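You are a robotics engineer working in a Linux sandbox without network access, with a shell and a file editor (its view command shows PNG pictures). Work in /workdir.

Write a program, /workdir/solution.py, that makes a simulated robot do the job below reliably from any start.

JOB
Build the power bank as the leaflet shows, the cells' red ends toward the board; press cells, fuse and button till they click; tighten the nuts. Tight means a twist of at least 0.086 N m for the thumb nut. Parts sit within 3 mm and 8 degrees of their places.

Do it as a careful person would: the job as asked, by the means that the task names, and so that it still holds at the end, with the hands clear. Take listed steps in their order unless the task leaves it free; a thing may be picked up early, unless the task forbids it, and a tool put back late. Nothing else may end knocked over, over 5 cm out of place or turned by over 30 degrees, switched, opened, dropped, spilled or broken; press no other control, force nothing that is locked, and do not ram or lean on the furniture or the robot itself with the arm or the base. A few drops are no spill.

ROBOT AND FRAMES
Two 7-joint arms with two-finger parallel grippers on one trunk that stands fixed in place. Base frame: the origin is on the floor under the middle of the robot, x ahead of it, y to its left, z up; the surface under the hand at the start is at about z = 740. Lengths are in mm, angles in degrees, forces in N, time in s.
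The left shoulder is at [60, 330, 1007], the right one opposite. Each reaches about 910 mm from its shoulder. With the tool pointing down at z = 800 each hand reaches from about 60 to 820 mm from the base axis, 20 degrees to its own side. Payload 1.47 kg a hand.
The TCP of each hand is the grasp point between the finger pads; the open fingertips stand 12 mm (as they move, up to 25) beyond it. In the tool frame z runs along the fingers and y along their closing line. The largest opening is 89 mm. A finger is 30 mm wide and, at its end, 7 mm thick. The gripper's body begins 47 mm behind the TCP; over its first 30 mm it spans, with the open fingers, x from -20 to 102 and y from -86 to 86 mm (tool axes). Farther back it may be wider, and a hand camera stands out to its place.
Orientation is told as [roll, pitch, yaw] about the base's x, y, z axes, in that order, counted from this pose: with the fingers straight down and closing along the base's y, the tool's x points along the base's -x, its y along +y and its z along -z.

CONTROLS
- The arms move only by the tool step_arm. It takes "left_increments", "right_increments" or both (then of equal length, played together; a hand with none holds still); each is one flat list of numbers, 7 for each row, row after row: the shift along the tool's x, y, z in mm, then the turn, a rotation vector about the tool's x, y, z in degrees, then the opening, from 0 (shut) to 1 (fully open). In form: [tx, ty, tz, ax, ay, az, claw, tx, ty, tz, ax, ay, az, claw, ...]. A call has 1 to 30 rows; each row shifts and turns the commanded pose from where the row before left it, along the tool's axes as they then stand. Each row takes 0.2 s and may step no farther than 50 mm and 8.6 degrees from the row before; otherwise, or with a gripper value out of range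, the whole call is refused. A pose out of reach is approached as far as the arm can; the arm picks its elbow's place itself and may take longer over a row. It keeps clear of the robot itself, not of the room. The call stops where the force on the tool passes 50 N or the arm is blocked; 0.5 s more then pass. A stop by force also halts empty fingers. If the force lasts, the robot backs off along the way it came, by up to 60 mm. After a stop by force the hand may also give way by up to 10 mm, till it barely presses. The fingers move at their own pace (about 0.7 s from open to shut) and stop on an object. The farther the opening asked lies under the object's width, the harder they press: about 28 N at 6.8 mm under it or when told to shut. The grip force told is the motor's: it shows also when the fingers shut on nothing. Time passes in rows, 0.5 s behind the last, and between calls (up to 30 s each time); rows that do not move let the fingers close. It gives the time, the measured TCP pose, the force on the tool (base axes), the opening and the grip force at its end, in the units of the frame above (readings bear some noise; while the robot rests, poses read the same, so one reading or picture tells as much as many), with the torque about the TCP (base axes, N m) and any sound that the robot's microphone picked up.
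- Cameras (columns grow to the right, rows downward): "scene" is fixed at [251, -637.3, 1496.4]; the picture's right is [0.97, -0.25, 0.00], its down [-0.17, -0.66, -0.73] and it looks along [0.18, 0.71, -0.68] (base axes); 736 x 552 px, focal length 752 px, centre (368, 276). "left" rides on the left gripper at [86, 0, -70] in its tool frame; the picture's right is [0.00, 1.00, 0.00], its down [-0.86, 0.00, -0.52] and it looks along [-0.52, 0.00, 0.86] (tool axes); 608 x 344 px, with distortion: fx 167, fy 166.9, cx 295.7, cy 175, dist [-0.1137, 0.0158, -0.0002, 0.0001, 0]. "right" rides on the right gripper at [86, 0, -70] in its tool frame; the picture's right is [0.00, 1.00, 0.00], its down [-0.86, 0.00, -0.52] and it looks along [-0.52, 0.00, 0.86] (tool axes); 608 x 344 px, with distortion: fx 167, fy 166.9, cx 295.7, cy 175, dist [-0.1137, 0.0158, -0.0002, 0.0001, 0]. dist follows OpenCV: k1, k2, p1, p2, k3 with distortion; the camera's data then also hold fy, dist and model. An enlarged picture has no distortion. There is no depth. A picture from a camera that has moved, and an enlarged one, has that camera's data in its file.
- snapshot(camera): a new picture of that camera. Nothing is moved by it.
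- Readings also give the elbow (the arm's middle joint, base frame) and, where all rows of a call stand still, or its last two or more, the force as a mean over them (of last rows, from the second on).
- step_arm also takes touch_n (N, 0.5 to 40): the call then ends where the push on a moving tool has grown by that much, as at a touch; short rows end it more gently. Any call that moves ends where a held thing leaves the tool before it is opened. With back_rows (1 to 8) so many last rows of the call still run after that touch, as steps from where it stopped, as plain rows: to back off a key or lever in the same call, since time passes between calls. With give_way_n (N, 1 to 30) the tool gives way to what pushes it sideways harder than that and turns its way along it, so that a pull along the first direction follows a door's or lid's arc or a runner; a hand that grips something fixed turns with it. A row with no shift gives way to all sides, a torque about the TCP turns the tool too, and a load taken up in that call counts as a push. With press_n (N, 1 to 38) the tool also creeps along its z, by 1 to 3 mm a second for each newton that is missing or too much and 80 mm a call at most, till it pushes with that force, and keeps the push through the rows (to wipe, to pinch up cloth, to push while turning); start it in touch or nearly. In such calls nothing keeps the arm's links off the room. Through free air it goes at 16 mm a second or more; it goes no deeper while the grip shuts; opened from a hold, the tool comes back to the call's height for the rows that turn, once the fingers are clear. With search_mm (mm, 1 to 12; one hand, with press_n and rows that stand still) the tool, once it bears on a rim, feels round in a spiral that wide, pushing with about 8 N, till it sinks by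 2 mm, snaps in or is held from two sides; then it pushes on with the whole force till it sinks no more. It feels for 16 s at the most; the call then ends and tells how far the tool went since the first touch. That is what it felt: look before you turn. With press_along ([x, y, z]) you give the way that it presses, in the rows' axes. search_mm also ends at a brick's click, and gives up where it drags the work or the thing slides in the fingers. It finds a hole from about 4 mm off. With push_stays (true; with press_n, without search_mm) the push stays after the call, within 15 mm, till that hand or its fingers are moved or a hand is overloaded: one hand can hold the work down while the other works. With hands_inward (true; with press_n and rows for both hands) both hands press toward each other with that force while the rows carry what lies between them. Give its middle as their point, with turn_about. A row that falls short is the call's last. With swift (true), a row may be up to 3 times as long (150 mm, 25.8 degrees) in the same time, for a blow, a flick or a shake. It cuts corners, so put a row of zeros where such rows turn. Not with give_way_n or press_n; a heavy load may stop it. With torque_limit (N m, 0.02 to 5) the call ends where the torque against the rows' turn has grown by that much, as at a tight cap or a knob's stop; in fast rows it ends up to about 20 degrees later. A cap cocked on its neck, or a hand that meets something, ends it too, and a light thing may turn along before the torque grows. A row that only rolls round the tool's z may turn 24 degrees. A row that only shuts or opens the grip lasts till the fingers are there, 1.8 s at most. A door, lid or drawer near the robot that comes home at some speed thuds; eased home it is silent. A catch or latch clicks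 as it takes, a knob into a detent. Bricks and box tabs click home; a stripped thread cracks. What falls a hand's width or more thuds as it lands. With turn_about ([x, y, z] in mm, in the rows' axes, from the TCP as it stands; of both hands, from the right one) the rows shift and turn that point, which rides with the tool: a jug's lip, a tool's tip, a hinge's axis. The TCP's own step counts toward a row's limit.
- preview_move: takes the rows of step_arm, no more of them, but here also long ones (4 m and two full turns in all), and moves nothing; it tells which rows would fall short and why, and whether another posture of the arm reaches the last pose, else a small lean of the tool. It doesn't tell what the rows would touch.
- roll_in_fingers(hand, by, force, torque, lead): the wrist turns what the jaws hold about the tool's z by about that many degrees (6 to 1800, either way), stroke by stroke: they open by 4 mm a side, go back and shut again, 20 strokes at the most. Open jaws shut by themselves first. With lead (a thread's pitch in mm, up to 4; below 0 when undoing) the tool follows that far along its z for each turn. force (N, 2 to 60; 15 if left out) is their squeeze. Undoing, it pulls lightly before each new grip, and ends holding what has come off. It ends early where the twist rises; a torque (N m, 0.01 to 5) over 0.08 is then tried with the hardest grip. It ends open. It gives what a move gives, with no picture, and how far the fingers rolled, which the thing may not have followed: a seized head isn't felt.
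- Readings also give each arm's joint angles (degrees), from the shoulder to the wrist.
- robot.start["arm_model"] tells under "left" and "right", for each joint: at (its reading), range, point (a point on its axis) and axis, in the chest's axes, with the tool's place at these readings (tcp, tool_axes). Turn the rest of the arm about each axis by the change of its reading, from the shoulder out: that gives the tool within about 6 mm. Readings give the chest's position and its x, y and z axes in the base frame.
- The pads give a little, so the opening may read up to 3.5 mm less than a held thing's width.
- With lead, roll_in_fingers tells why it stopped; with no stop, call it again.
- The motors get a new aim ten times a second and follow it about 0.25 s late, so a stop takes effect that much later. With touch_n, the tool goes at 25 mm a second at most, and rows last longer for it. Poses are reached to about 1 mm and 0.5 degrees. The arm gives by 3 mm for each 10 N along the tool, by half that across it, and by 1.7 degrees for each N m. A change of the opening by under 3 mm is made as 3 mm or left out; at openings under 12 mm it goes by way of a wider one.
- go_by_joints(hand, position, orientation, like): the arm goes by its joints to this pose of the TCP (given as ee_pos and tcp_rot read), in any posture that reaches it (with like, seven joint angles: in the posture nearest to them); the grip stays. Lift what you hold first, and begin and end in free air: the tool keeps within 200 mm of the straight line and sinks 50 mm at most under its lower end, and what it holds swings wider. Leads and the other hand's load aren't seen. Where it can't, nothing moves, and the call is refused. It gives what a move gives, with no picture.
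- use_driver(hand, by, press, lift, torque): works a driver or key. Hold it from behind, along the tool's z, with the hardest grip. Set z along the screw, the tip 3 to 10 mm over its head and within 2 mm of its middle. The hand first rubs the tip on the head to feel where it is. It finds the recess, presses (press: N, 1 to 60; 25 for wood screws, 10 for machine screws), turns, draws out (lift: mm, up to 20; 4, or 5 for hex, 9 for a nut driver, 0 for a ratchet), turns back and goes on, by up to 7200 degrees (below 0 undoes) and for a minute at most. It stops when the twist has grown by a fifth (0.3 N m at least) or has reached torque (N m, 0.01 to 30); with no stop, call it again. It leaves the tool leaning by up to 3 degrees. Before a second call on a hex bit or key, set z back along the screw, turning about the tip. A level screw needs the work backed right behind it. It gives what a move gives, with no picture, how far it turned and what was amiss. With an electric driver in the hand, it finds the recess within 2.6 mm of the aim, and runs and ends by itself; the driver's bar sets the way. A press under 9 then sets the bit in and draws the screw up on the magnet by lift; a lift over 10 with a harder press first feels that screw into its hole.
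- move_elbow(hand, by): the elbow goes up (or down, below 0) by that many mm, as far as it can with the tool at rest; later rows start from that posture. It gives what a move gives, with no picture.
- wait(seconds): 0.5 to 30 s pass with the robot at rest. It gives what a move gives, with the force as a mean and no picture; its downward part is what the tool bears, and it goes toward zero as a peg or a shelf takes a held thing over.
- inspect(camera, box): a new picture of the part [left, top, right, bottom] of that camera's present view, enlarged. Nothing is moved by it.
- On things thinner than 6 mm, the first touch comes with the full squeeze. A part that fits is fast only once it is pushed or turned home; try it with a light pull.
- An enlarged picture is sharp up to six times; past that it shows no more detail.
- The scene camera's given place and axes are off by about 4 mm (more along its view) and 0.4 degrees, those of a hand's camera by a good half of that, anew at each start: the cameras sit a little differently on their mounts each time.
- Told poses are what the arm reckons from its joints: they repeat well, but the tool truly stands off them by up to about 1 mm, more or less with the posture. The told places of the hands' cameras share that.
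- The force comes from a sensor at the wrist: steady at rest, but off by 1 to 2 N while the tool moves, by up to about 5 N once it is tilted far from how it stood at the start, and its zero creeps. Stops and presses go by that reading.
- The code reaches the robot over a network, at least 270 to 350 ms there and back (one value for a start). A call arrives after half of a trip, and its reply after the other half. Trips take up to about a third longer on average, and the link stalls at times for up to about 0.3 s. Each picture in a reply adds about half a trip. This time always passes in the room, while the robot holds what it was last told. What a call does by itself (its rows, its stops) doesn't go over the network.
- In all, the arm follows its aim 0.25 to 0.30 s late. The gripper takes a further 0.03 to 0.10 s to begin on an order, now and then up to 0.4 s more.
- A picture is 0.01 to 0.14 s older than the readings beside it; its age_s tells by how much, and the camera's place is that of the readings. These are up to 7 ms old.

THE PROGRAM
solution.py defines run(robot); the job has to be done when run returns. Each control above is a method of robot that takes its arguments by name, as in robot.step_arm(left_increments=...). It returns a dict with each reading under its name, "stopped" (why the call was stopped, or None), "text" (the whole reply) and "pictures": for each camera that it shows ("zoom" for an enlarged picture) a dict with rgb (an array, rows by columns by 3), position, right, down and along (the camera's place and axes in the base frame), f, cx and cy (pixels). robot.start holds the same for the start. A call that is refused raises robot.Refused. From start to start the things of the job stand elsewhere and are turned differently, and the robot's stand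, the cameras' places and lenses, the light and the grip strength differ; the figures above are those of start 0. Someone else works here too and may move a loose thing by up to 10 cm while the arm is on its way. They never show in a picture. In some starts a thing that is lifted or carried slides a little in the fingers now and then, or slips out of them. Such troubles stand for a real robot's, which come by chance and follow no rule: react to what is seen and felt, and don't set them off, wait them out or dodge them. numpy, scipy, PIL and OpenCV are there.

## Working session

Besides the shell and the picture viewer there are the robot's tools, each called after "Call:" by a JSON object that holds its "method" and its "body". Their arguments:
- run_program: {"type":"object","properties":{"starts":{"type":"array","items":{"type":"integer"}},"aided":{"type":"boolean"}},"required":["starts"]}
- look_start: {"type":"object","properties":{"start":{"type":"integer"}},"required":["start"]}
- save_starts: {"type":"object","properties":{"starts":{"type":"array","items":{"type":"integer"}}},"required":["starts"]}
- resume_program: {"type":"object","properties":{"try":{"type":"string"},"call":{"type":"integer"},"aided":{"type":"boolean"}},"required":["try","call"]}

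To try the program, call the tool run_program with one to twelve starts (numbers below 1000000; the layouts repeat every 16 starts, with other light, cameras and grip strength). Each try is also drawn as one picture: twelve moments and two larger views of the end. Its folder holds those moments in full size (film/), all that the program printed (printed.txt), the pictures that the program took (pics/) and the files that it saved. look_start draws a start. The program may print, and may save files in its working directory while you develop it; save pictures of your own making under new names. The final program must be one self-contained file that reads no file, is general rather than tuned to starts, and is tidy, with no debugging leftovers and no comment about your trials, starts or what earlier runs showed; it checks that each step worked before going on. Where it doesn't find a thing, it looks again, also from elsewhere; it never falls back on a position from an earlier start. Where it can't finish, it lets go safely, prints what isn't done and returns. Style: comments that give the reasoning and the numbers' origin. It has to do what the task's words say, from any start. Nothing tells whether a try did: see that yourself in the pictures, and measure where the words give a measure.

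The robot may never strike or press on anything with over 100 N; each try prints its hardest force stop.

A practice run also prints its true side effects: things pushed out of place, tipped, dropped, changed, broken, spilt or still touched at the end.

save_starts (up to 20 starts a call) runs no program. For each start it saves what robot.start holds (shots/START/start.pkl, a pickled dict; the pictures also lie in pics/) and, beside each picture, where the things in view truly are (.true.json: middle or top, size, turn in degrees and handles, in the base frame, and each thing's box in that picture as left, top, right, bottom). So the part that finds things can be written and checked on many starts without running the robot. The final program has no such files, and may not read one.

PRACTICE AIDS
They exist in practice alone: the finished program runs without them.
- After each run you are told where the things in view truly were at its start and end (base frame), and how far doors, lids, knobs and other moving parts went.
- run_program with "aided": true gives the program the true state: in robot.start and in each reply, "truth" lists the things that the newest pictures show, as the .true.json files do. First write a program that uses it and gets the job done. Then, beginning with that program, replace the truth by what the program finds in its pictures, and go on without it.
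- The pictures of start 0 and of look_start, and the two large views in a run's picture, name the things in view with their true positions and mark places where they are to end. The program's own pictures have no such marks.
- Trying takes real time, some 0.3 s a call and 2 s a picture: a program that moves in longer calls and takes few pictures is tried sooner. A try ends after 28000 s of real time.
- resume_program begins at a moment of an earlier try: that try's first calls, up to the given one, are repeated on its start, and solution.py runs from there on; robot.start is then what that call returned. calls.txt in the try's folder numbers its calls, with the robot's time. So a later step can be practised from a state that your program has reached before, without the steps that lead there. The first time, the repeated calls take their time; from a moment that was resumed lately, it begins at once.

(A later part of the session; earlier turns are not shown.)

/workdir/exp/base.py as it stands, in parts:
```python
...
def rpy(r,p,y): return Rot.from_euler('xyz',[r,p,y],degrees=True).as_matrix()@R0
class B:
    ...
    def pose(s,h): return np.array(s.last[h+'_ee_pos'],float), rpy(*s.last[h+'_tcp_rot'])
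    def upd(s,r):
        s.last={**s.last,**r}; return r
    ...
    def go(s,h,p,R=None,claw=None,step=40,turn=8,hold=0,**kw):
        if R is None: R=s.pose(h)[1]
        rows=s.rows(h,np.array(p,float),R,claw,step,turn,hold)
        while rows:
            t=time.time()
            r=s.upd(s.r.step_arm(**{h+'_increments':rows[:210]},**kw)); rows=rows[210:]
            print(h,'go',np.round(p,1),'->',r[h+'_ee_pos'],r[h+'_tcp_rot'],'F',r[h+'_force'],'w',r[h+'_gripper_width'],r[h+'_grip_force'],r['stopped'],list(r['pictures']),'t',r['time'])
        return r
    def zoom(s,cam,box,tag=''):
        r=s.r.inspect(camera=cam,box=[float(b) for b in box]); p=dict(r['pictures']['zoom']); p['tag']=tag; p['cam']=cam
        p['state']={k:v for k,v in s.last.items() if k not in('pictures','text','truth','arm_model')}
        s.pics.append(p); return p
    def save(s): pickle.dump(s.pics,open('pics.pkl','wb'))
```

Call:
{"method": "run_program", "body": {"starts": [0]}}

```text
start 0: the program ran to its end; ended at 111 s after 74 calls; force stops 0; side effects: none; picture: runs/004_start0/film.png
truly, at the start (base frame, mm): contact plate middle [278.0, 135.0, 755.0], turned -90.0 degrees; contact plate middle [278.0, 95.0, 755.0], turned -90.0 degrees; contact plate middle [278.0, 55.0, 755.0], turned -90.0 degrees; cell clamp middle [468.0, 178.0, 744.0], turned 154.0 degrees; cell clamp middle [498.0, -167.0, 744.0], turned 146.0 degrees; circuit board middle [386.0, -135.0, 750.0], turned -142.0 degrees; clear cover middle [523.0, 55.0, 756.0], turned -90.0 degrees; blue cell middle [610.0, 182.0, 749.0], turned -16.0 degrees; blue cell middle [385.0, 272.0, 754.0], turned 108.0 degrees; blue cell middle [224.0, 212.0, 749.0], turned 52.0 degrees; blue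 cell middle [308.0, 184.0, 749.0], turned -11.0 degrees; orange fuse middle [493.0, -107.0, 743.0], turned -41.0 degrees; red button cap middle [345.0, 64.0, 747.0], turned 132.0 degrees; thumb nut middle [320.0, -108.0, 745.0], turned 75.0 degrees; thumb nut middle [264.0, -138.0, 745.0], turned -120.0 degrees; thumb nut middle [262.0, -61.0, 745.0], turned -178.0 degrees
truly, at the end (base frame, mm): contact plate middle [278.0, 135.0, 755.0], turned -90.0 degrees; contact plate middle [278.0, 95.0, 755.0], turned -90.0 degrees; contact plate middle [278.0, 55.0, 755.0], turned -90.0 degrees; cell clamp middle [468.0, 178.0, 744.0], turned 154.0 degrees; cell clamp middle [498.0, -167.0, 744.0], turned 146.0 degrees; circuit board middle [386.0, -135.0, 750.0], turned -142.0 degrees; clear cover middle [523.0, 55.0, 756.0], turned -90.0 degrees; blue cell middle [610.0, 182.0, 749.0], turned -16.0 degrees; blue cell middle [385.0, 272.0, 754.0], turned 108.0 degrees; blue cell middle [224.0, 212.0, 749.0], turned 52.0 degrees; blue cell middle [308.0, 184.0, 749.0], turned -11.0 degrees; orange fuse middle [493.0, -107.0, 743.0], turned -41.0 degrees; red button cap middle [345.0, 64.0, 747.0], turned 132.0 degrees; thumb nut middle [320.0, -108.0, 745.0], turned 75.0 degrees; thumb nut middle [264.0, -138.0, 745.0], turned -120.0 degrees; thumb nut middle [262.0, -61.0, 745.0], turned -178.0 degrees
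.0 stopped in row 10 (right hand): the force on the tool changed by as much as was asked; the commanded pose now lies on the row's line, as far along as the tool got [] t 78.4

[-0.1, 0.3, 0.7] [600.2, -99.8, 765.5]
right go [ 600 -100  772] -> [599.6, -100.9, 772.0] [0.2, 0.1, -0.1] F [-0.1, 0.3, 0.2] w 18.0 0.1 None [] t 80.7
right go [ 600 -100  772] -> [599.9, -99.9, 771.9] [0.2, 0.1, -0.1] F [-0.1, 0.1, 0.2] w 26.9 0.1 None [] t 82.2
right go [ 600 -100  745] -> [599.7, -100.1, 765.3] [0.0, -0.3, -0.1] F [-0.4, -0.2, 0.7] w 26.9 0.0 stopped in row 10 (right hand): the force on the tool changed by as much as was asked; the commanded pose now lies on the row's line, as far along as the tool got [] t 84.9

[-0.3, -0.4, 0.5] [599.7, -100.0, 765.3]
right go [ 600 -100  772] -> [599.7, -99.8, 771.5] [0.2, 0.2, -0.1] F [-0.7, -0.1, 0.3] w 26.9 0.1 None [] t 87.2
right go [ 600 -100  772] -> [601.0, -99.7, 772.2] [-0.5, -0.2, -0.1] F [-0.3, 0.3, 0.4] w 43.9 0.0 None [] t 88.7
right go [ 600 -100  745] -> [600.5, -99.6, 763.8] [0.1, 0.2, -0.1] F [-0.4, 0.1, 0.9] w 43.9 0.3 stopped in row 11 (right hand): the force on the tool changed by as much as was asked; the commanded pose now lies on the row's line, as far along as the tool got [] t 91.7

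[-0.5, 0.0, 0.6] [600.6, -99.6, 763.8]
right go [ 600 -100  772] -> [600.1, -100.0, 772.6] [0.0, -0.3, 0.4] F [-0.2, 0.2, 0.4] w 43.9 0.1 None [] t 94.0
right go [ 600 -100  772] -> [600.4, -100.0, 771.3] [0.1, 0.2, -0.1] F [-0.2, 0.4, 0.7] w 66.6 0.0 None [] t 95.4
right go [ 600 -100  745] -> [600.1, -100.5, 759.4] [0.0, 0.1, -0.1] F [-0.3, 0.4, 0.6] w 66.6 0.5 stopped in row 15 (right hand): the force on the tool changed by as much as was asked; the commanded pose now lies on the row's line, as far along as the tool got [] t 99.2

[-0.2, 0.4, 0.6] [600.1, -100.5, 759.4]
right go [ 600 -100  772] -> [599.8, -99.7, 772.2] [0.0, -0.3, -0.1] F [-0.2, 0.6, 0.2] w 66.6 0.1 None [] t 101.5
right go [ 600 -100  772] -> [600.0, -100.0, 772.5] [-0.1, 0.2, -0.1] F [-0.2, 0.4, 0.2] w 88.7 0.1 None [] t 102.9
right go [ 600 -100  745] -> [600.2, -99.9, 752.4] [0.0, 0.2, -0.1] F [0.0, 0.4, 0.7] w 88.7 1.2 stopped in row 22 (right hand): the force on the tool changed by as much as was asked; the commanded pose now lies on the row's line, as far along as the tool got [] t 108.1

[0.0, 0.5, 0.5] [600.2, -100.0, 752.5]
right go [ 600 -100  772] -> [599.7, -100.4, 771.8] [-0.2, -0.3, -0.1] F [-0.1, 0.4, -0.1] w 88.7 0.0 None [] t 110.4
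```

```bash
cd /workdir; d=$(ls -d runs/* | tail -1); ls $d; ls $d/pics | wc -l; cat $d/printed.txt
```

```text
calls.txt
film
film.png
pics
pics.pkl
printed.txt
solution.py
42
left go [ 350  420 1050] -> [349.5, 420.4, 1050.2] [-0.2, -0.1, 0.0] F [-0.4, 0.3, 0.1] w 88.7 0.0 None [] t 1.8
time: 1.8
left_ee_pos: [349.5, 420.4, 1050.2]
left_tcp_rot: [-0.2, -0.1, 0.0]
left_force: [-0.4, 0.3, 0.1]
left_moment: [-0.02, -0.05, 0.0]
left_gripper_width: 88.7
left_grip_force: 0.0
left_joint angles: [64.1, -66.6, -44.9, 130.0, -41.8, 103.9, -149.7]
left_elbow: [-18.0, 575.0, 1157.1]
right_ee_pos: [386.2, -64.8, 1074.6]
right_tcp_rot: [0.0, 0.0, 0.0]
right_force: [-0.3, -0.4, 0.6]
right_moment: [0.05, -0.03, 0.0]
right_gripper_width: 88.7
right_grip_force: 0.0
right_joint angles: [37.4, -11.4, 1.5, 111.4, 0.3, 80.0, -141.1]
right_elbow: [54.0, -333.0, 1305.0]
left joints allow a turn about the tool's z of: [60.0, -360.0]
chest position: [-0.0, 0.1, 1007.0]
chest axes: [[1.0, 0.0001, 0.0001], [-0.0001, 1.0, -0.0001], [-0.0001, 0.0001, 1.0]]
dict_keys(['stopped', 'text', 'time', 'left_ee_pos', 'left_tcp_rot', 'left_force', 'left_moment', 'left_gripper_width', 'left_grip_force', 'left_joint angles', 'left_elbow', 'right_ee_pos', 'right_tcp_rot', 'right_force', 'right_moment', 'right_gripper_width', 'right_grip_force', 'right_joint angles', 'right_elbow', "left joints allow a turn about the tool's z of", 'chest position', 'chest axes', 'pictures'])
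right go [423  55 900] -> [422.5, 55.2, 899.1] [-0.1, 0.0, 0.0] F [-0.1, -0.2, 0.0] w 88.7 0.1 None [] t 4.0
right go [423  55 900] -> [423.7, 54.7, 900.6] [0.0, 0.0, 0.0] F [-0.1, 0.3, 0.2] w 88.7 0.2 None [] t 5.0
right go [423  55 900] -> [422.6, 55.1, 900.5] [0.0, 0.0, 0.0] F [-0.1, -0.1, 0.1] w 88.7 0.0 None [] t 6.1
every row is in reach
right go [490 -20 850] -> [490.0, -19.1, 850.0] [0.0, 0.1, 0.0] F [0.0, -0.1, 0.2] w 88.7 0.1 None [] t 7.8
right go [490  55 850] -> [489.7, 54.5, 850.0] [-0.1, 0.0, 0.0] F [-0.1, 0.2, 0.0] w 88.7 0.0 None [] t 9.6
right go [490 130 850] -> [490.9, 130.4, 850.1] [-0.1, 0.0, 0.0] F [0.0, 0.0, 0.4] w 88.7 0.1 None [] t 11.3
right go [423 -20 850] -> [422.6, -21.4, 848.6] [0.2, -0.2, -0.1] F [0.1, 0.4, 0.0] w 88.7 0.0 None [] t 13.7
right go [423  55 850] -> [422.6, 55.6, 850.7] [0.1, -0.1, -0.1] F [-0.5, 0.0, 0.4] w 88.7 0.0 None [] t 15.5
right go [423 130 850] -> [423.2, 130.4, 849.7] [0.0, 0.0, -0.1] F [0.3, 0.0, 0.5] w 88.7 0.1 None [] t 17.2
right go [423 -20 850] -> [424.3, -11.8, 850.2] [0.2, -0.2, 84.6] F [-0.3, 0.3, 0.5] w 88.7 0.2 None [] t 21.0
right go [423  55 850] -> [422.8, 7.0, 849.2] [0.3, -0.1, 86.0] F [-0.5, 0.1, 0.2] w 88.7 0.0 None [] t 22.5
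right go [423 130 850] -> [424.0, 35.6, 847.7] [0.3, 0.4, 86.4] F [0.1, -0.1, 0.1] w 88.7 0.1 None [] t 24.2
right go [423 130 850] -> [423.6, 130.0, 850.9] [0.1, -0.1, 0.0] F [-0.3, -0.2, 0.0] w 88.7 0.2 None [] t 27.8
right go [423 130 850] -> [423.1, 130.0, 849.5] [0.0, -0.1, -90.1] F [0.1, -0.2, 0.3] w 88.7 0.1 None [] t 31.1
right go [423  55 850] -> [423.5, 55.3, 849.6] [0.5, 0.1, 0.3] F [-0.2, 0.3, 0.3] w 88.7 0.1 None [] t 34.7
right go [423  55 850] -> [424.0, 55.0, 849.0] [0.2, -0.2, -90.4] F [0.1, -0.3, 0.3] w 88.7 0.1 None [] t 38.0
right go [423 -20 850] -> [422.5, -19.7, 850.7] [0.1, 0.1, 0.5] F [-0.6, 0.0, 0.7] w 88.7 0.0 None [] t 41.6
right go [423 -20 850] -> [422.7, -20.1, 849.3] [-0.1, -0.1, -90.5] F [-0.2, -0.2, 0.0] w 88.7 0.0 None [] t 44.9
right go [560 -50 850] -> [560.4, -49.2, 850.6] [0.1, 0.0, 0.4] F [-0.4, 0.0, 0.0] w 88.7 0.1 None [] t 48.5
right go [ 600 -100  850] -> [599.0, -100.1, 850.0] [0.0, -0.1, -0.2] F [-0.4, 0.1, 0.4] w 88.7 0.0 None [] t 50.2
right go [ 600 -100  850] -> [599.9, -100.0, 850.3] [0.0, -0.2, -0.2] F [-0.3, 0.1, 0.2] w 66.6 0.1 None [] t 52.0
right go [ 600 -100  850] -> [600.1, -100.0, 850.2] [-0.4, 0.5, 0.3] F [-0.4, 0.0, 0.2] w 43.9 0.0 None [] t 53.9
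right go [ 600 -100  850] -> [600.7, -100.2, 849.2] [0.2, -0.2, -0.2] F [-0.5, 0.1, 0.5] w 22.1 0.0 None [] t 55.8
right go [ 600 -100  850] -> [599.8, -99.9, 850.3] [0.2, -0.2, -0.2] F [-0.5, -0.1, 0.1] w 8.2 0.0 None [] t 57.6
right go [ 600 -100  850] -> [600.0, -99.9, 850.2] [-0.2, 0.4, 0.5] F [-0.2, -0.2, 0.5] w 0.0 22.4 None [] t 59.5
right go [ 600 -100  775] -> [600.0, -100.0, 775.3] [0.1, -0.3, -0.1] F [-0.2, 0.1, 0.7] w 0.0 22.7 None [] t 61.3
right go [ 600 -100  772] -> [600.3, -99.6, 771.6] [0.2, 0.2, -0.1] F [-0.3, 0.1, 0.7] w 0.0 21.9 None [] t 62.8
right go [ 600 -100  745] -> [600.7, -99.7, 764.3] [0.2, 0.2, -0.1] F [-0.4, 0.0, 1.0] w 0.0 22.2 stopped in row 10 (right hand): the force on the tool changed by as much as was asked; the commanded pose now lies on the row's line, as far along as the tool got [] t 65.5
time: 65.5
left_ee_pos: [349.7, 419.5, 1050.1]
left_tcp_rot: [0.1, 0.0, 0.1]
left_force: [0.2, 0.0, 0.2]
left_moment: [0.0, 0.04, 0.0]
left_gripper_width: 88.7
left_grip_force: 0.0
left_joint angles: [64.2, -66.3, -44.8, 129.9, -41.8, 103.9, -149.6]
left_elbow: [-17.0, 574.0, 1158.9]
right_ee_pos: [600.7, -99.7, 764.3]
right_tcp_rot: [0.2, 0.2, -0.1]
right_force: [-0.4, 0.0, 1.0]
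right_moment: [-0.02, -0.07, 0.0]
right_gripper_width: 0.0
right_grip_force: 22.2
right_joint angles: [-30.4, 97.5, 97.2, 93.3, -96.9, 97.5, -117.8]
right_elbow: [337.8, -431.8, 975.1]
right joints allow a turn about the tool's z of: [290.0, -50.0]
chest position: [0.1, 0.1, 1007.0]
chest axes: [[1.0, 0.0, 0.0], [0.0, 1.0, 0.0], [0.0, 0.0, 1.0]]
stopped in row 10 (right hand): the force on the tool changed by as much as was asked; the commanded pose now lies on the row's line, as far along as the tool got
[-0.5, 0.3, 0.6] [600.7, -99.7, 764.3]
right go [ 600 -100  772] -> [599.1, -99.9, 772.0] [-0.4, -0.2, -0.1] F [-0.6, 0.1, 0.4] w 0.0 22.3 None [] t 67.8
right go [ 600 -100  772] -> [600.3, -100.6, 771.9] [0.2, 0.2, 0.4] F [-0.3, 0.2, 0.3] w 9.9 0.0 None [] t 69.3
right go [ 600 -100  745] -> [600.4, -100.0, 765.3] [0.1, 0.2, 0.4] F [-0.4, -0.1, 0.8] w 9.9 0.1 stopped in row 9 (right hand): the force on the tool changed by as much as was asked; the commanded pose now lies on the row's line, as far along as the tool got [] t 71.9

[-0.3, 0.1, 0.5] [600.4, -100.0, 765.3]
right go [ 600 -100  772] -> [600.1, -100.0, 771.5] [0.0, -0.3, -0.1] F [-0.4, 0.1, 0.2] w 9.9 0.0 None [] t 74.3
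right go [ 600 -100  772] -> [600.1, -100.2, 772.6] [-0.5, -0.2, -0.1] F [-0.2, 0.3, 0.3] w 18.0 0.0 None [] t 75.7
right go [ 600 -100  745] -> [600.2, -99.9, 765.5] [-0.3, 0.2, -0.1] F [-0.1, 0.4, 1.4] w 18.0 0.0 stopped in row 10 (right hand): the force on the tool changed by as much as was asked; the commanded pose now lies on the row's line, as far along as the tool got [] t 78.4

[-0.1, 0.3, 0.7] [600.2, -99.8, 765.5]
right go [ 600 -100  772] -> [599.6, -100.9, 772.0] [0.2, 0.1, -0.1] F [-0.1, 0.3, 0.2] w 18.0 0.1 None [] t 80.7
right go [ 600 -100  772] -> [599.9, -99.9, 771.9] [0.2, 0.1, -0.1] F [-0.1, 0.1, 0.2] w 26.9 0.1 None [] t 82.2
right go [ 600 -100  745] -> [599.7, -100.1, 765.3] [0.0, -0.3, -0.1] F [-0.4, -0.2, 0.7] w 26.9 0.0 stopped in row 10 (right hand): the force on the tool changed by as much as was asked; the commanded pose now lies on the row's line, as far along as the tool got [] t 84.9

[-0.3, -0.4, 0.5] [599.7, -100.0, 765.3]
right go [ 600 -100  772] -> [599.7, -99.8, 771.5] [0.2, 0.2, -0.1] F [-0.7, -0.1, 0.3] w 26.9 0.1 None [] t 87.2
right go [ 600 -100  772] -> [601.0, -99.7, 772.2] [-0.5, -0.2, -0.1] F [-0.3, 0.3, 0.4] w 43.9 0.0 None [] t 88.7
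right go [ 600 -100  745] -> [600.5, -99.6, 763.8] [0.1, 0.2, -0.1] F [-0.4, 0.1, 0.9] w 43.9 0.3 stopped in row 11 (right hand): the force on the tool changed by as much as was asked; the commanded pose now lies on the row's line, as far along as the tool got [] t 91.7

[-0.5, 0.0, 0.6] [600.6, -99.6, 763.8]
right go [ 600 -100  772] -> [600.1, -100.0, 772.6] [0.0, -0.3, 0.4] F [-0.2, 0.2, 0.4] w 43.9 0.1 None [] t 94.0
right go [ 600 -100  772] -> [600.4, -100.0, 771.3] [0.1, 0.2, -0.1] F [-0.2, 0.4, 0.7] w 66.6 0.0 None [] t 95.4
right go [ 600 -100  745] -> [600.1, -100.5, 759.4] [0.0, 0.1, -0.1] F [-0.3, 0.4, 0.6] w 66.6 0.5 stopped in row 15 (right hand): the force on the tool changed by as much as was asked; the commanded pose now lies on the row's line, as far along as the tool got [] t 99.2

[-0.2, 0.4, 0.6] [600.1, -100.5, 759.4]
right go [ 600 -100  772] -> [599.8, -99.7, 772.2] [0.0, -0.3, -0.1] F [-0.2, 0.6, 0.2] w 66.6 0.1 None [] t 101.5
right go [ 600 -100  772] -> [600.0, -100.0, 772.5] [-0.1, 0.2, -0.1] F [-0.2, 0.4, 0.2] w 88.7 0.1 None [] t 102.9
right go [ 600 -100  745] -> [600.2, -99.9, 752.4] [0.0, 0.2, -0.1] F [0.0, 0.4, 0.7] w 88.7 1.2 stopped in row 22 (right hand): the force on the tool changed by as much as was asked; the commanded pose now lies on the row's line, as far along as the tool got [] t 108.1

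[0.0, 0.5, 0.5] [600.2, -100.0, 752.5]
right go [ 600 -100  772] -> [599.7, -100.4, 771.8] [-0.2, -0.3, -0.1] F [-0.1, 0.4, -0.1] w 88.7 0.0 None [] t 110.4
```

```bash
cd /workdir; cat > show.py <<'E'
import sys,pickle,glob
from PIL import Image,ImageDraw
def load(run): return pickle.load(open(glob.glob(f'runs/{int(run):03d}_*/pics.pkl')[0],'rb'))
def mont(ims,out,cols=2,scale=1.0,tags=None):
    ims=[Image.fromarray(i) for i in ims]
    if scale!=1: ims=[i.resize((int(i.width*scale),int(i.height*scale)),Image.LANCZOS) for i in ims]
    w=max(i.width for i in ims);h=max(i.height for i in ims)
    rows=(len(ims)+cols-1)//cols
    W=Image.new('RGB',(w*cols,h*rows)); D=ImageDraw.Draw(W)
    for k,i in enumerate(ims):
        W.paste(i,((k%cols)*w,(k//cols)*h))
        if tags: D.text(((k%cols)*w+3,(k//cols)*h+3),str(tags[k]),fill=(255,255,0))
    W.save(out)
if __name__=='__main__':
    P=load(sys.argv[1]); idx=eval('list('+sys.argv[2]+')')
    mont([P[i]['rgb'] for i in idx],'pics/m.png',int(sys.argv[3]),float(sys.argv[4]) if len(sys.argv)>4 else 1,[f"{i} {P[i]['tag']}" for i in idx])
E
python3 show.py 4 "[0,1,2,3,4,5,9,10,11,12,14,17]" 3
```

```text
(no output)
```

View /workdir/pics/m.png

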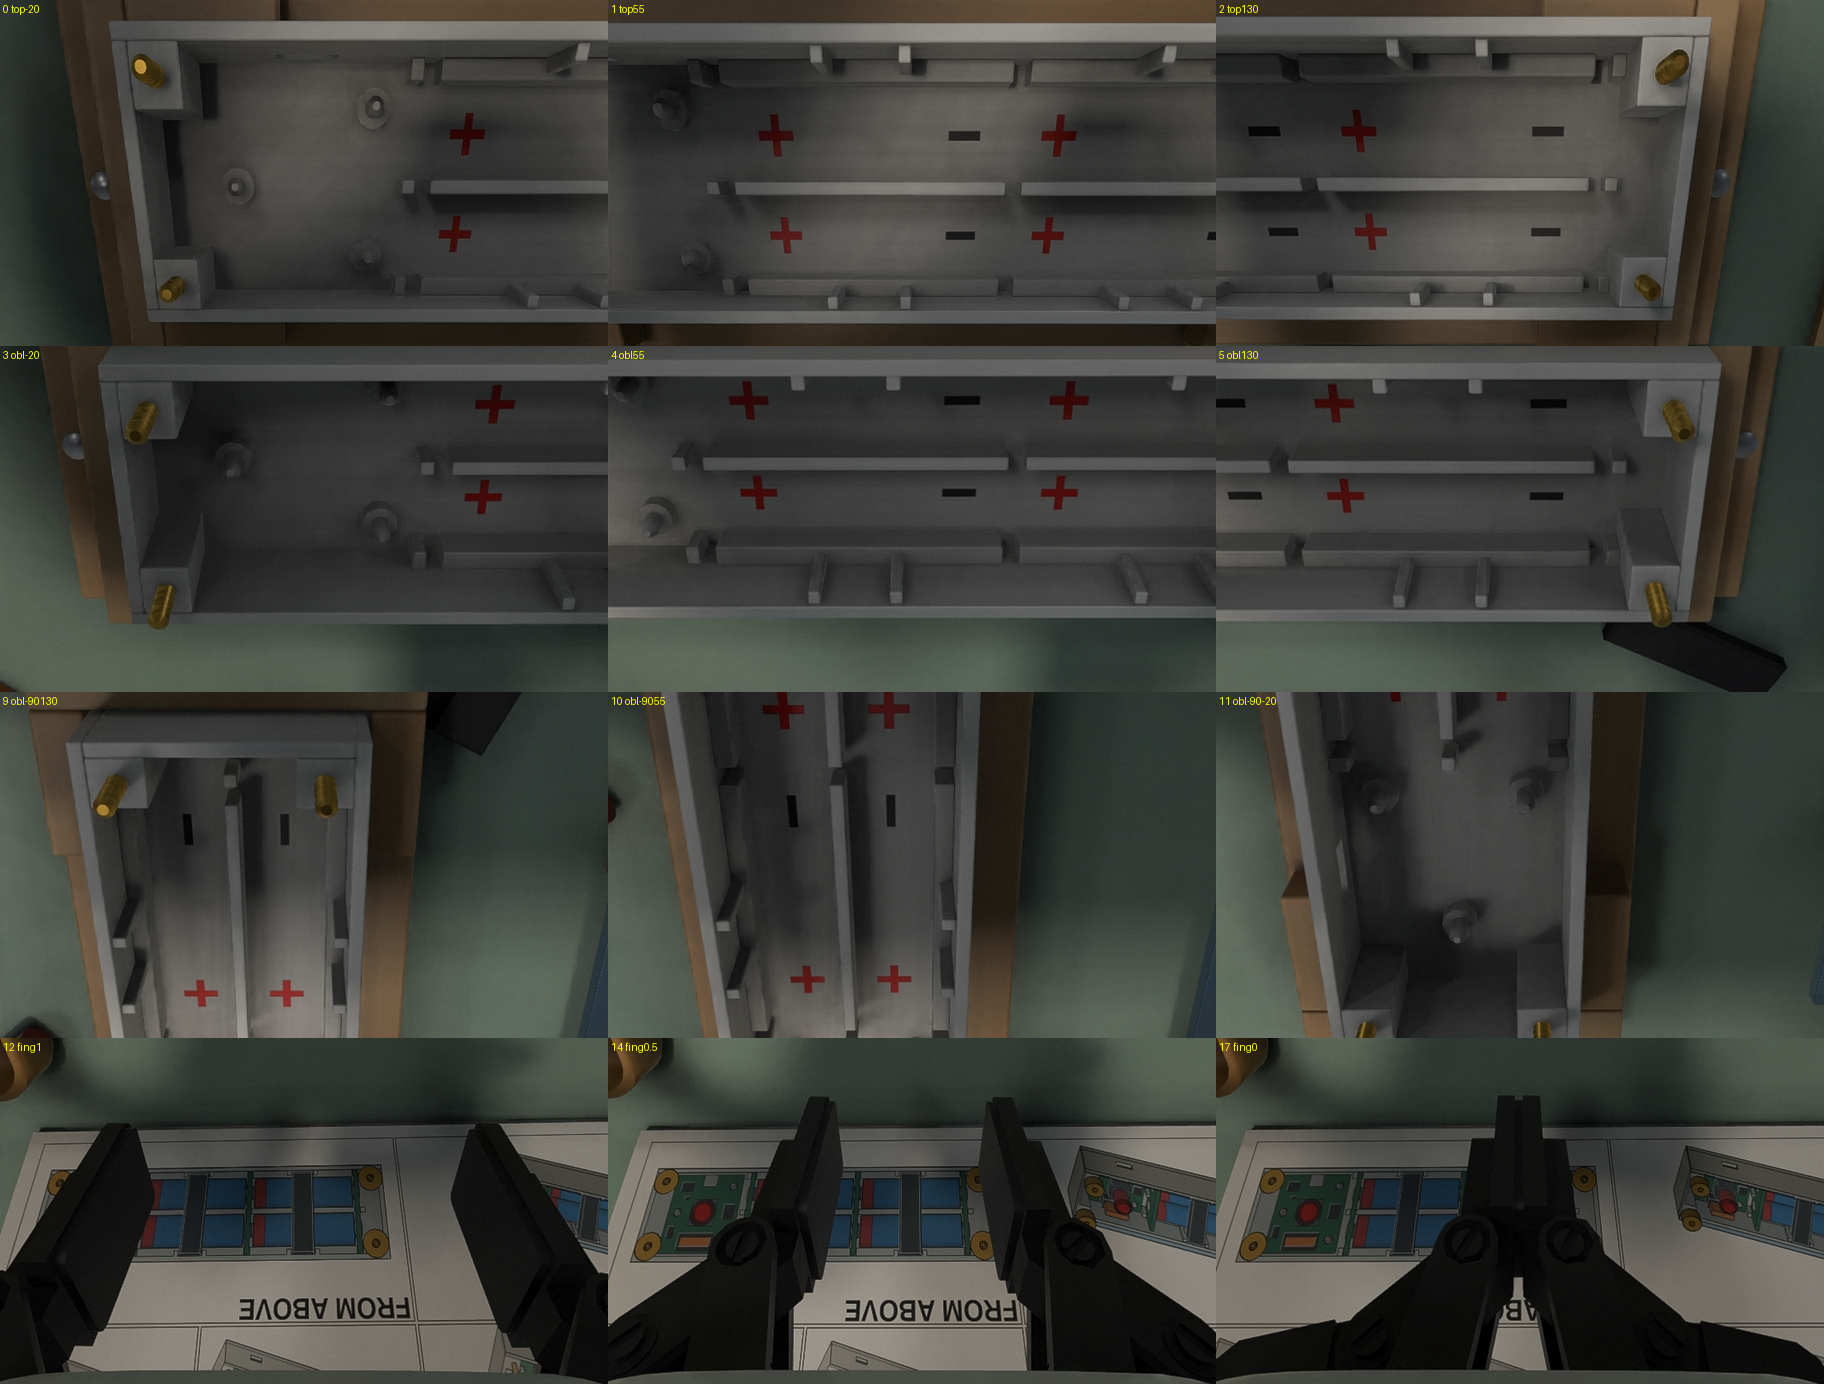

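```bash
cd /workdir; cat >> exp/base.py <<'E'
CAMP=np.array([86.,0,-70]); 
def cam_axes():
    a=np.radians(31.2); return np.array([[0,1,0],[-np.cos(a),0,-np.sin(a)],[-np.sin(a),0,np.cos(a)]])
def box_for(b,h,P,half):
    p,R=b.pose(h); q=cam_axes()@(R.T@(np.array(P,float)-p)-CAMP)
    x,y=q[0]/q[2],q[1]/q[2]; r2=x*x+y*y; k=1-0.1137*r2+0.0158*r2*r2
    u,v=295.7+167*x*k,175+166.9*y*k; hv=max(half*167/q[2],20); hu=hv*608/344
    return [max(0,u-hu),max(0,v-hv),min(608,u+hu),min(344,v+hv)]
def look(b,h,P,half,tag=''): return b.zoom(h,box_for(b,h,P,half),tag)
def aim(b,h,P,R,dist):
    "put the camera's axis on P"
    p=np.array(P,float)-R@(CAMP+cam_axes()[2]*dist); return b.go(h,p,R)
E
cat > exp/e2.py <<'E'
def run(robot):
    b=B(robot)
    r=b.go('left',[350,420,1050],rpy(0,0,0))
    r=b.go('right',[423,55,850],rpy(0,0,0))
    def st(*row,n=1,hold=0):
        r=b.upd(robot.step_arm(right_increments=(list(row)+[1])*n+([0]*6+[1])*hold)); print(row,n,hold,r['right_ee_pos'],r['right_tcp_rot'],r['right_joint angles'])
    st(0,0,0,0,0,0);st(0,0,0,0,0,0,hold=4)
    for i in range(6): st(0,0.2,0,0,0,0)
    for i in range(6): st(0,-0.2,0,0,0,0)
    for i in range(4): st(0.3,0,0,0,0,0)
    for i in range(4): st(-0.3,0,0,0,0,0)
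    for i in range(5): st(0,0,3,0,0,0)
    for i in range(3): st(0,0,-1,0,0,0,n=5)
    for i in range(2):
        st(0,30,0,0,0,0); st(0,0,0,0,0,0,hold=3); st(0,-30,0,0,0,0);st(0,0,0,0,0,0,hold=3)
    print(b.upd(robot.wait(seconds=2))['right_ee_pos'])
    for nm,P,half in (('board',[386,-135,748],38),('fuse',[493,-107,743],18),('block',[480,-135,748],35),('clamp',[498,-167,744],32),('nut',[320,-108,745],18),('cap',[345,64,746],18),('plate',[278,55,755],30)):
        for yaw in (0,-90,-180):
            b.go('right',[P[0],P[1],850],rpy(0,0,yaw))
            b.go('right',[P[0],P[1],815],rpy(0,0,yaw))
            look(b,'right',P,half,f'{nm}{yaw}')
        b.go('right',[P[0],P[1],850],rpy(0,0,-90))
        b.go('right',[P[0]+86,P[1],850],rpy(0,0,0))
        b.go('right',[P[0]+86,P[1],815],rpy(0,0,0))
        look(b,'right',P,half,f'{nm}top')
        b.go('right',[P[0]+86,P[1],850],rpy(0,0,0))
    b.save()
E
cat exp/base.py exp/e2.py > solution.py
```

```text
(no output)
```

Call:
{"method": "run_program", "body": {"starts": [0]}}

```text
start 0: the program ran to its end; ended at 205 s after 139 calls; force stops 0; side effects: none; picture: runs/005_start0/film.png
truly, at the start (base frame, mm): contact plate middle [278.0, 135.0, 755.0], turned -90.0 degrees; contact plate middle [278.0, 95.0, 755.0], turned -90.0 degrees; contact plate middle [278.0, 55.0, 755.0], turned -90.0 degrees; cell clamp middle [468.0, 178.0, 744.0], turned 154.0 degrees; cell clamp middle [498.0, -167.0, 744.0], turned 146.0 degrees; circuit board middle [386.0, -135.0, 750.0], turned -142.0 degrees; clear cover middle [523.0, 55.0, 756.0], turned -90.0 degrees; blue cell middle [610.0, 182.0, 749.0], turned -16.0 degrees; blue cell middle [385.0, 272.0, 754.0], turned 108.0 degrees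; blue cell middle [224.0, 212.0, 749.0], turned 52.0 degrees; blue cell middle [308.0, 184.0, 749.0], turned -11.0 degrees; orange fuse middle [493.0, -107.0, 743.0], turned -41.0 degrees; red button cap middle [345.0, 64.0, 747.0], turned 132.0 degrees; thumb nut middle [320.0, -108.0, 745.0], turned 75.0 degrees; thumb nut middle [264.0, -138.0, 745.0], turned -120.0 degrees; thumb nut middle [262.0, -61.0, 745.0], turned -178.0 degrees
truly, at the end (base frame, mm): contact plate middle [278.0, 135.0, 755.0], turned -90.0 degrees; contact plate middle [278.0, 95.0, 755.0], turned -90.0 degrees; contact plate middle [278.0, 55.0, 755.0], turned -90.0 degrees; cell clamp middle [468.0, 178.0, 744.0], turned 154.0 degrees; cell clamp middle [498.0, -167.0, 744.0], turned 146.0 degrees; circuit board middle [386.0, -135.0, 750.0], turned -142.0 degrees; clear cover middle [523.0, 55.0, 756.0], turned -90.0 degrees; blue cell middle [610.0, 182.0, 749.0], turned -16.0 degrees; blue cell middle [385.0, 272.0, 754.0], turned 108.0 degrees; blue cell middle [224.0, 212.0, 749.0], turned 52.0 degrees; blue cell middle [308.0, 184.0, 749.0], turned -11.0 degrees; orange fuse middle [493.0, -107.0, 743.0], turned -41.0 degrees; red button cap middle [345.0, 64.0, 747.0], turned 132.0 degrees; thumb nut middle [320.0, -108.0, 745.0], turned 75.0 degrees; thumb nut middle [264.0, -138.0, 745.0], turned -120.0 degrees; thumb nut middle [262.0, -61.0, 745.0], turned -178.0 degrees
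.3] F [0.0, -0.1, 0.0] w 88.7 0.1 None [] t 157.5
right go [ 406 -108  815] -> [406.4, -107.9, 814.6] [0.2, 0.0, 0.2] F [-0.7, 0.1, 0.3] w 88.7 0.0 None [] t 158.5
right go [ 406 -108  850] -> [405.5, -107.8, 850.4] [0.1, -0.5, -0.4] F [-0.1, 0.1, 0.2] w 88.7 0.1 None [] t 159.9
right go [345  64 850] -> [344.6, 63.8, 849.1] [-0.5, 0.3, 0.3] F [-0.3, 0.1, 0.1] w 88.7 0.2 None [] t 161.8
right go [345  64 815] -> [345.3, 64.2, 815.6] [0.1, 0.2, -0.2] F [0.0, 0.1, -0.1] w 88.7 0.0 None [] t 162.8
right go [345  64 850] -> [345.2, 63.4, 850.1] [0.4, 0.3, -90.2] F [-0.1, 0.1, -0.1] w 88.7 0.0 None [] t 166.5
right go [345  64 815] -> [344.1, 63.7, 814.6] [-0.3, -0.1, -90.0] F [0.2, 0.4, 0.7] w 88.7 0.0 None [] t 167.5
right go [345  64 850] -> [345.6, 64.6, 850.6] [-0.2, 0.1, -179.8] F [-0.6, 0.3, 0.5] w 88.7 0.0 None [] t 171.2
right go [345  64 815] -> [345.0, 63.1, 815.6] [0.2, 0.1, 179.8] F [-0.6, 0.0, 0.5] w 88.7 0.0 None [] t 172.2
right go [345  64 850] -> [344.9, 64.7, 850.5] [0.2, 0.2, -89.4] F [-0.3, 0.3, 0.3] w 88.7 0.1 None [] t 175.9
right go [431  64 850] -> [431.3, 63.3, 848.7] [0.0, 0.2, -0.2] F [-0.2, -0.1, 0.1] w 88.7 0.0 None [] t 179.1
right go [431  64 815] -> [430.8, 64.9, 816.4] [0.0, 0.1, -0.3] F [-0.1, 0.5, 0.2] w 88.7 0.0 None [] t 180.2
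right go [431  64 850] -> [430.1, 63.1, 848.6] [0.1, 0.1, 0.2] F [-0.5, -0.4, 0.1] w 88.7 0.0 None [] t 181.6
right go [278  55 850] -> [278.5, 54.8, 849.6] [-0.1, -0.4, 0.0] F [-0.1, 0.0, 0.4] w 88.7 0.1 None [] t 183.3
right go [278  55 815] -> [278.4, 55.6, 815.7] [0.0, 0.2, 0.1] F [0.2, -0.2, 0.3] w 88.7 0.0 None [] t 184.3
right go [278  55 850] -> [278.5, 55.3, 850.1] [-0.2, 0.1, -90.0] F [-0.2, -0.2, 0.2] w 88.7 0.0 None [] t 188.0
right go [278  55 815] -> [277.1, 55.6, 815.2] [0.1, -0.3, -89.9] F [0.0, -0.1, 0.1] w 88.7 0.1 None [] t 189.0
right go [278  55 850] -> [278.7, 53.5, 850.6] [0.0, 0.0, 179.7] F [0.2, 0.1, -0.1] w 88.7 0.0 None [] t 192.7
right go [278  55 815] -> [277.8, 55.8, 814.9] [0.1, 0.0, 179.8] F [0.3, 0.0, 0.0] w 88.7 0.1 None [] t 193.7
right go [278  55 850] -> [277.6, 54.1, 849.4] [0.1, 0.2, -89.7] F [-0.5, -0.1, 0.0] w 88.7 0.1 None [] t 197.4
right go [364  55 850] -> [364.5, 54.6, 849.6] [0.0, 0.2, 0.3] F [-0.1, -0.2, 0.1] w 88.7 0.0 None [] t 200.6
right go [364  55 815] -> [364.8, 55.2, 815.8] [0.2, -0.1, -0.3] F [0.0, 0.0, -0.1] w 88.7 0.1 None [] t 202.5
right go [364  55 850] -> [363.2, 55.7, 848.7] [-0.3, 0.1, 0.2] F [-0.1, -0.2, 0.1] w 88.7 0.0 None [] t 204.8
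```

```bash
cd /workdir; d=$(ls -d runs/* | tail -1); head -45 $d/printed.txt; python3 show.py 5 "range(16)" 4 0.85
```

```text
left go [ 350  420 1050] -> [349.3, 420.6, 1050.1] [-0.3, -0.2, 0.0] F [-0.1, 0.3, 0.0] w 88.7 0.0 None [] t 1.8
right go [423  55 850] -> [423.3, 55.3, 850.1] [-0.1, 0.1, -0.1] F [0.2, 0.3, -0.2] w 88.7 0.0 None [] t 4.1
(0, 0, 0, 0, 0, 0) 1 0 [422.5, 54.9, 849.3] [0.0, 0.0, 0.0] [40.8, 19.3, 6.3, 112.6, -2.8, 48.3, -131.3]
(0, 0, 0, 0, 0, 0) 1 4 [422.6, 55.0, 849.4] [0.0, 0.0, 0.0] [40.8, 19.3, 6.3, 112.6, -2.8, 48.3, -131.3]
(0, 0.2, 0, 0, 0, 0) 1 0 [422.6, 55.0, 849.4] [0.0, 0.0, 0.0] [40.8, 19.3, 6.3, 112.6, -2.8, 48.3, -131.3]
(0, 0.2, 0, 0, 0, 0) 1 0 [422.6, 55.0, 849.4] [0.0, 0.0, 0.0] [40.8, 19.3, 6.3, 112.6, -2.8, 48.3, -131.3]
(0, 0.2, 0, 0, 0, 0) 1 0 [422.5, 55.0, 849.4] [0.0, 0.0, 0.0] [40.8, 19.3, 6.3, 112.6, -2.8, 48.3, -131.3]
(0, 0.2, 0, 0, 0, 0) 1 0 [422.8, 56.0, 849.5] [0.0, 0.0, 0.0] [40.9, 19.4, 6.4, 112.4, -2.8, 48.4, -131.2]
(0, 0.2, 0, 0, 0, 0) 1 0 [422.8, 55.8, 849.5] [0.0, 0.0, 0.0] [40.8, 19.4, 6.3, 112.4, -2.8, 48.3, -131.2]
(0, 0.2, 0, 0, 0, 0) 1 0 [422.8, 55.9, 849.5] [0.0, 0.0, 0.0] [40.8, 19.4, 6.4, 112.4, -2.8, 48.3, -131.2]
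(0, -0.2, 0, 0, 0, 0) 1 0 [422.8, 55.9, 849.5] [0.0, 0.0, 0.0] [40.8, 19.4, 6.4, 112.4, -2.8, 48.3, -131.2]
(0, -0.2, 0, 0, 0, 0) 1 0 [422.8, 55.8, 849.5] [0.0, 0.0, 0.0] [40.8, 19.4, 6.3, 112.4, -2.8, 48.3, -131.2]
(0, -0.2, 0, 0, 0, 0) 1 0 [422.8, 55.9, 849.5] [0.0, 0.0, 0.0] [40.8, 19.4, 6.4, 112.4, -2.8, 48.3, -131.2]
(0, -0.2, 0, 0, 0, 0) 1 0 [422.8, 55.9, 849.6] [0.0, 0.0, 0.0] [40.8, 19.4, 6.4, 112.4, -2.8, 48.3, -131.2]
(0, -0.2, 0, 0, 0, 0) 1 0 [422.8, 54.7, 849.3] [0.0, 0.0, 0.0] [40.8, 19.3, 6.4, 112.6, -2.8, 48.3, -131.3]
(0, -0.2, 0, 0, 0, 0) 1 0 [422.8, 54.8, 849.2] [0.0, 0.0, 0.0] [40.8, 19.3, 6.3, 112.6, -2.8, 48.3, -131.3]
(0.3, 0, 0, 0, 0, 0) 1 0 [422.8, 54.8, 849.3] [0.0, 0.0, 0.0] [40.8, 19.3, 6.4, 112.6, -2.8, 48.3, -131.3]
(0.3, 0, 0, 0, 0, 0) 1 0 [422.7, 54.8, 849.2] [0.0, 0.0, 0.0] [40.8, 19.3, 6.4, 112.6, -2.8, 48.3, -131.3]
(0.3, 0, 0, 0, 0, 0) 1 0 [421.6, 55.0, 849.2] [0.0, 0.0, 0.0] [40.9, 19.2, 6.4, 112.7, -2.8, 48.2, -131.2]
(0.3, 0, 0, 0, 0, 0) 1 0 [421.8, 54.9, 849.2] [0.0, 0.0, 0.0] [40.8, 19.2, 6.4, 112.7, -2.8, 48.2, -131.2]
(-0.3, 0, 0, 0, 0, 0) 1 0 [421.8, 54.9, 849.2] [0.0, 0.0, 0.0] [40.8, 19.2, 6.4, 112.7, -2.8, 48.2, -131.2]
(-0.3, 0, 0, 0, 0, 0) 1 0 [421.8, 54.9, 849.2] [0.0, 0.0, 0.0] [40.8, 19.2, 6.4, 112.7, -2.8, 48.2, -131.2]
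(-0.3, 0, 0, 0, 0, 0) 1 0 [422.7, 54.8, 849.1] [0.0, 0.0, -0.1] [40.8, 19.3, 6.4, 112.6, -2.8, 48.3, -131.3]
(-0.3, 0, 0, 0, 0, 0) 1 0 [422.6, 54.8, 849.1] [0.0, 0.0, 0.0] [40.8, 19.3, 6.4, 112.6, -2.8, 48.3, -131.3]
(0, 0, 3, 0, 0, 0) 1 0 [422.8, 54.8, 847.1] [0.0, 0.0, 0.0] [40.8, 19.5, 6.4, 112.7, -2.9, 48.0, -131.3]
(0, 0, 3, 0, 0, 0) 1 0 [422.7, 54.7, 843.5] [0.0, 0.0, 0.0] [40.7, 19.8, 6.4, 112.9, -3.0, 47.5, -131.2]
(0, 0, 3, 0, 0, 0) 1 0 [423.0, 55.1, 840.6] [0.0, 0.0, 0.0] [40.7, 20.1, 6.4, 113.0, -3.0, 47.1, -131.2]
(0, 0, 3, 0, 0, 0) 1 0 [423.1, 54.9, 837.5] [0.0, 0.0, 0.0] [40.7, 20.4, 6.4, 113.1, -3.1, 46.6, -131.1]
(0, 0, 3, 0, 0, 0) 1 0 [422.8, 55.0, 834.4] [0.0, 0.0, 0.0] [40.7, 20.8, 6.4, 113.2, -3.2, 46.2, -131.1]
(0, 0, -1, 0, 0, 0) 5 0 [422.5, 54.8, 840.0] [0.0, 0.0, 0.0] [40.6, 20.1, 6.5, 113.1, -3.1, 47.0, -131.1]
(0, 0, -1, 0, 0, 0) 5 0 [422.2, 54.3, 844.8] [0.0, 0.0, 0.0] [40.5, 19.6, 6.6, 113.0, -3.0, 47.6, -131.2]
(0, 0, -1, 0, 0, 0) 5 0 [422.6, 55.2, 849.9] [0.0, 0.0, 0.0] [40.5, 19.3, 6.7, 112.5, -3.0, 48.3, -131.1]
(0, 30, 0, 0, 0, 0) 1 0 [423.1, 84.6, 849.6] [-0.1, 0.0, -0.1] [42.2, 23.2, 7.3, 106.8, -3.8, 50.4, -128.5]
(0, 0, 0, 0, 0, 0) 1 3 [422.6, 84.9, 849.8] [0.0, 0.0, 0.0] [42.2, 23.1, 7.4, 106.9, -3.8, 50.2, -128.5]
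(0, -30, 0, 0, 0, 0) 1 0 [423.0, 54.3, 849.8] [0.0, 0.0, -0.1] [39.8, 19.2, 7.3, 112.7, -3.2, 48.3, -131.1]
(0, 0, 0, 0, 0, 0) 1 3 [422.8, 54.5, 849.7] [0.0, 0.0, 0.0] [39.9, 19.3, 7.3, 112.6, -3.2, 48.4, -131.0]
(0, 30, 0, 0, 0, 0) 1 0 [423.0, 84.5, 849.8] [-0.1, 0.0, -0.1] [41.6, 23.1, 8.0, 106.8, -4.1, 50.4, -128.3]
(0, 0, 0, 0, 0, 0) 1 3 [422.7, 84.6, 849.7] [0.0, 0.0, 0.0] [41.6, 23.1, 8.0, 106.9, -4.1, 50.3, -128.4]
(0, -30, 0, 0, 0, 0) 1 0 [422.1, 54.8, 849.6] [0.1, 0.0, 0.1] [42.1, 19.1, 5.0, 112.8, -2.1, 48.1, -131.8]
(0, 0, 0, 0, 0, 0) 1 3 [422.7, 54.5, 849.4] [0.0, 0.0, 0.0] [42.1, 19.2, 4.9, 112.7, -2.2, 48.3, -131.8]
[422.7, 54.5, 849.5]
right go [ 386 -135  850] -> [386.1, -134.7, 849.9] [0.1, 0.0, -0.1] F [-0.4, 0.3, 0.7] w 88.7 0.1 None [] t 53.9
right go [ 386 -135  815] -> [386.1, -134.7, 815.6] [-0.1, 0.1, 0.0] F [-0.2, -0.3, 0.2] w 88.7 0.1 None [] t 55.0
right go [ 386 -135  850] -> [385.9, -135.0, 850.2] [0.2, -0.1, -90.1] F [-0.6, 0.2, 0.3] w 88.7 0.1 None [] t 58.6
right go [ 386 -135  815] -> [386.2, -135.1, 814.9] [-0.2, 0.0, -89.9] F [-0.8, 0.1, 0.4] w 88.7 0.0 None [] t 59.6
```

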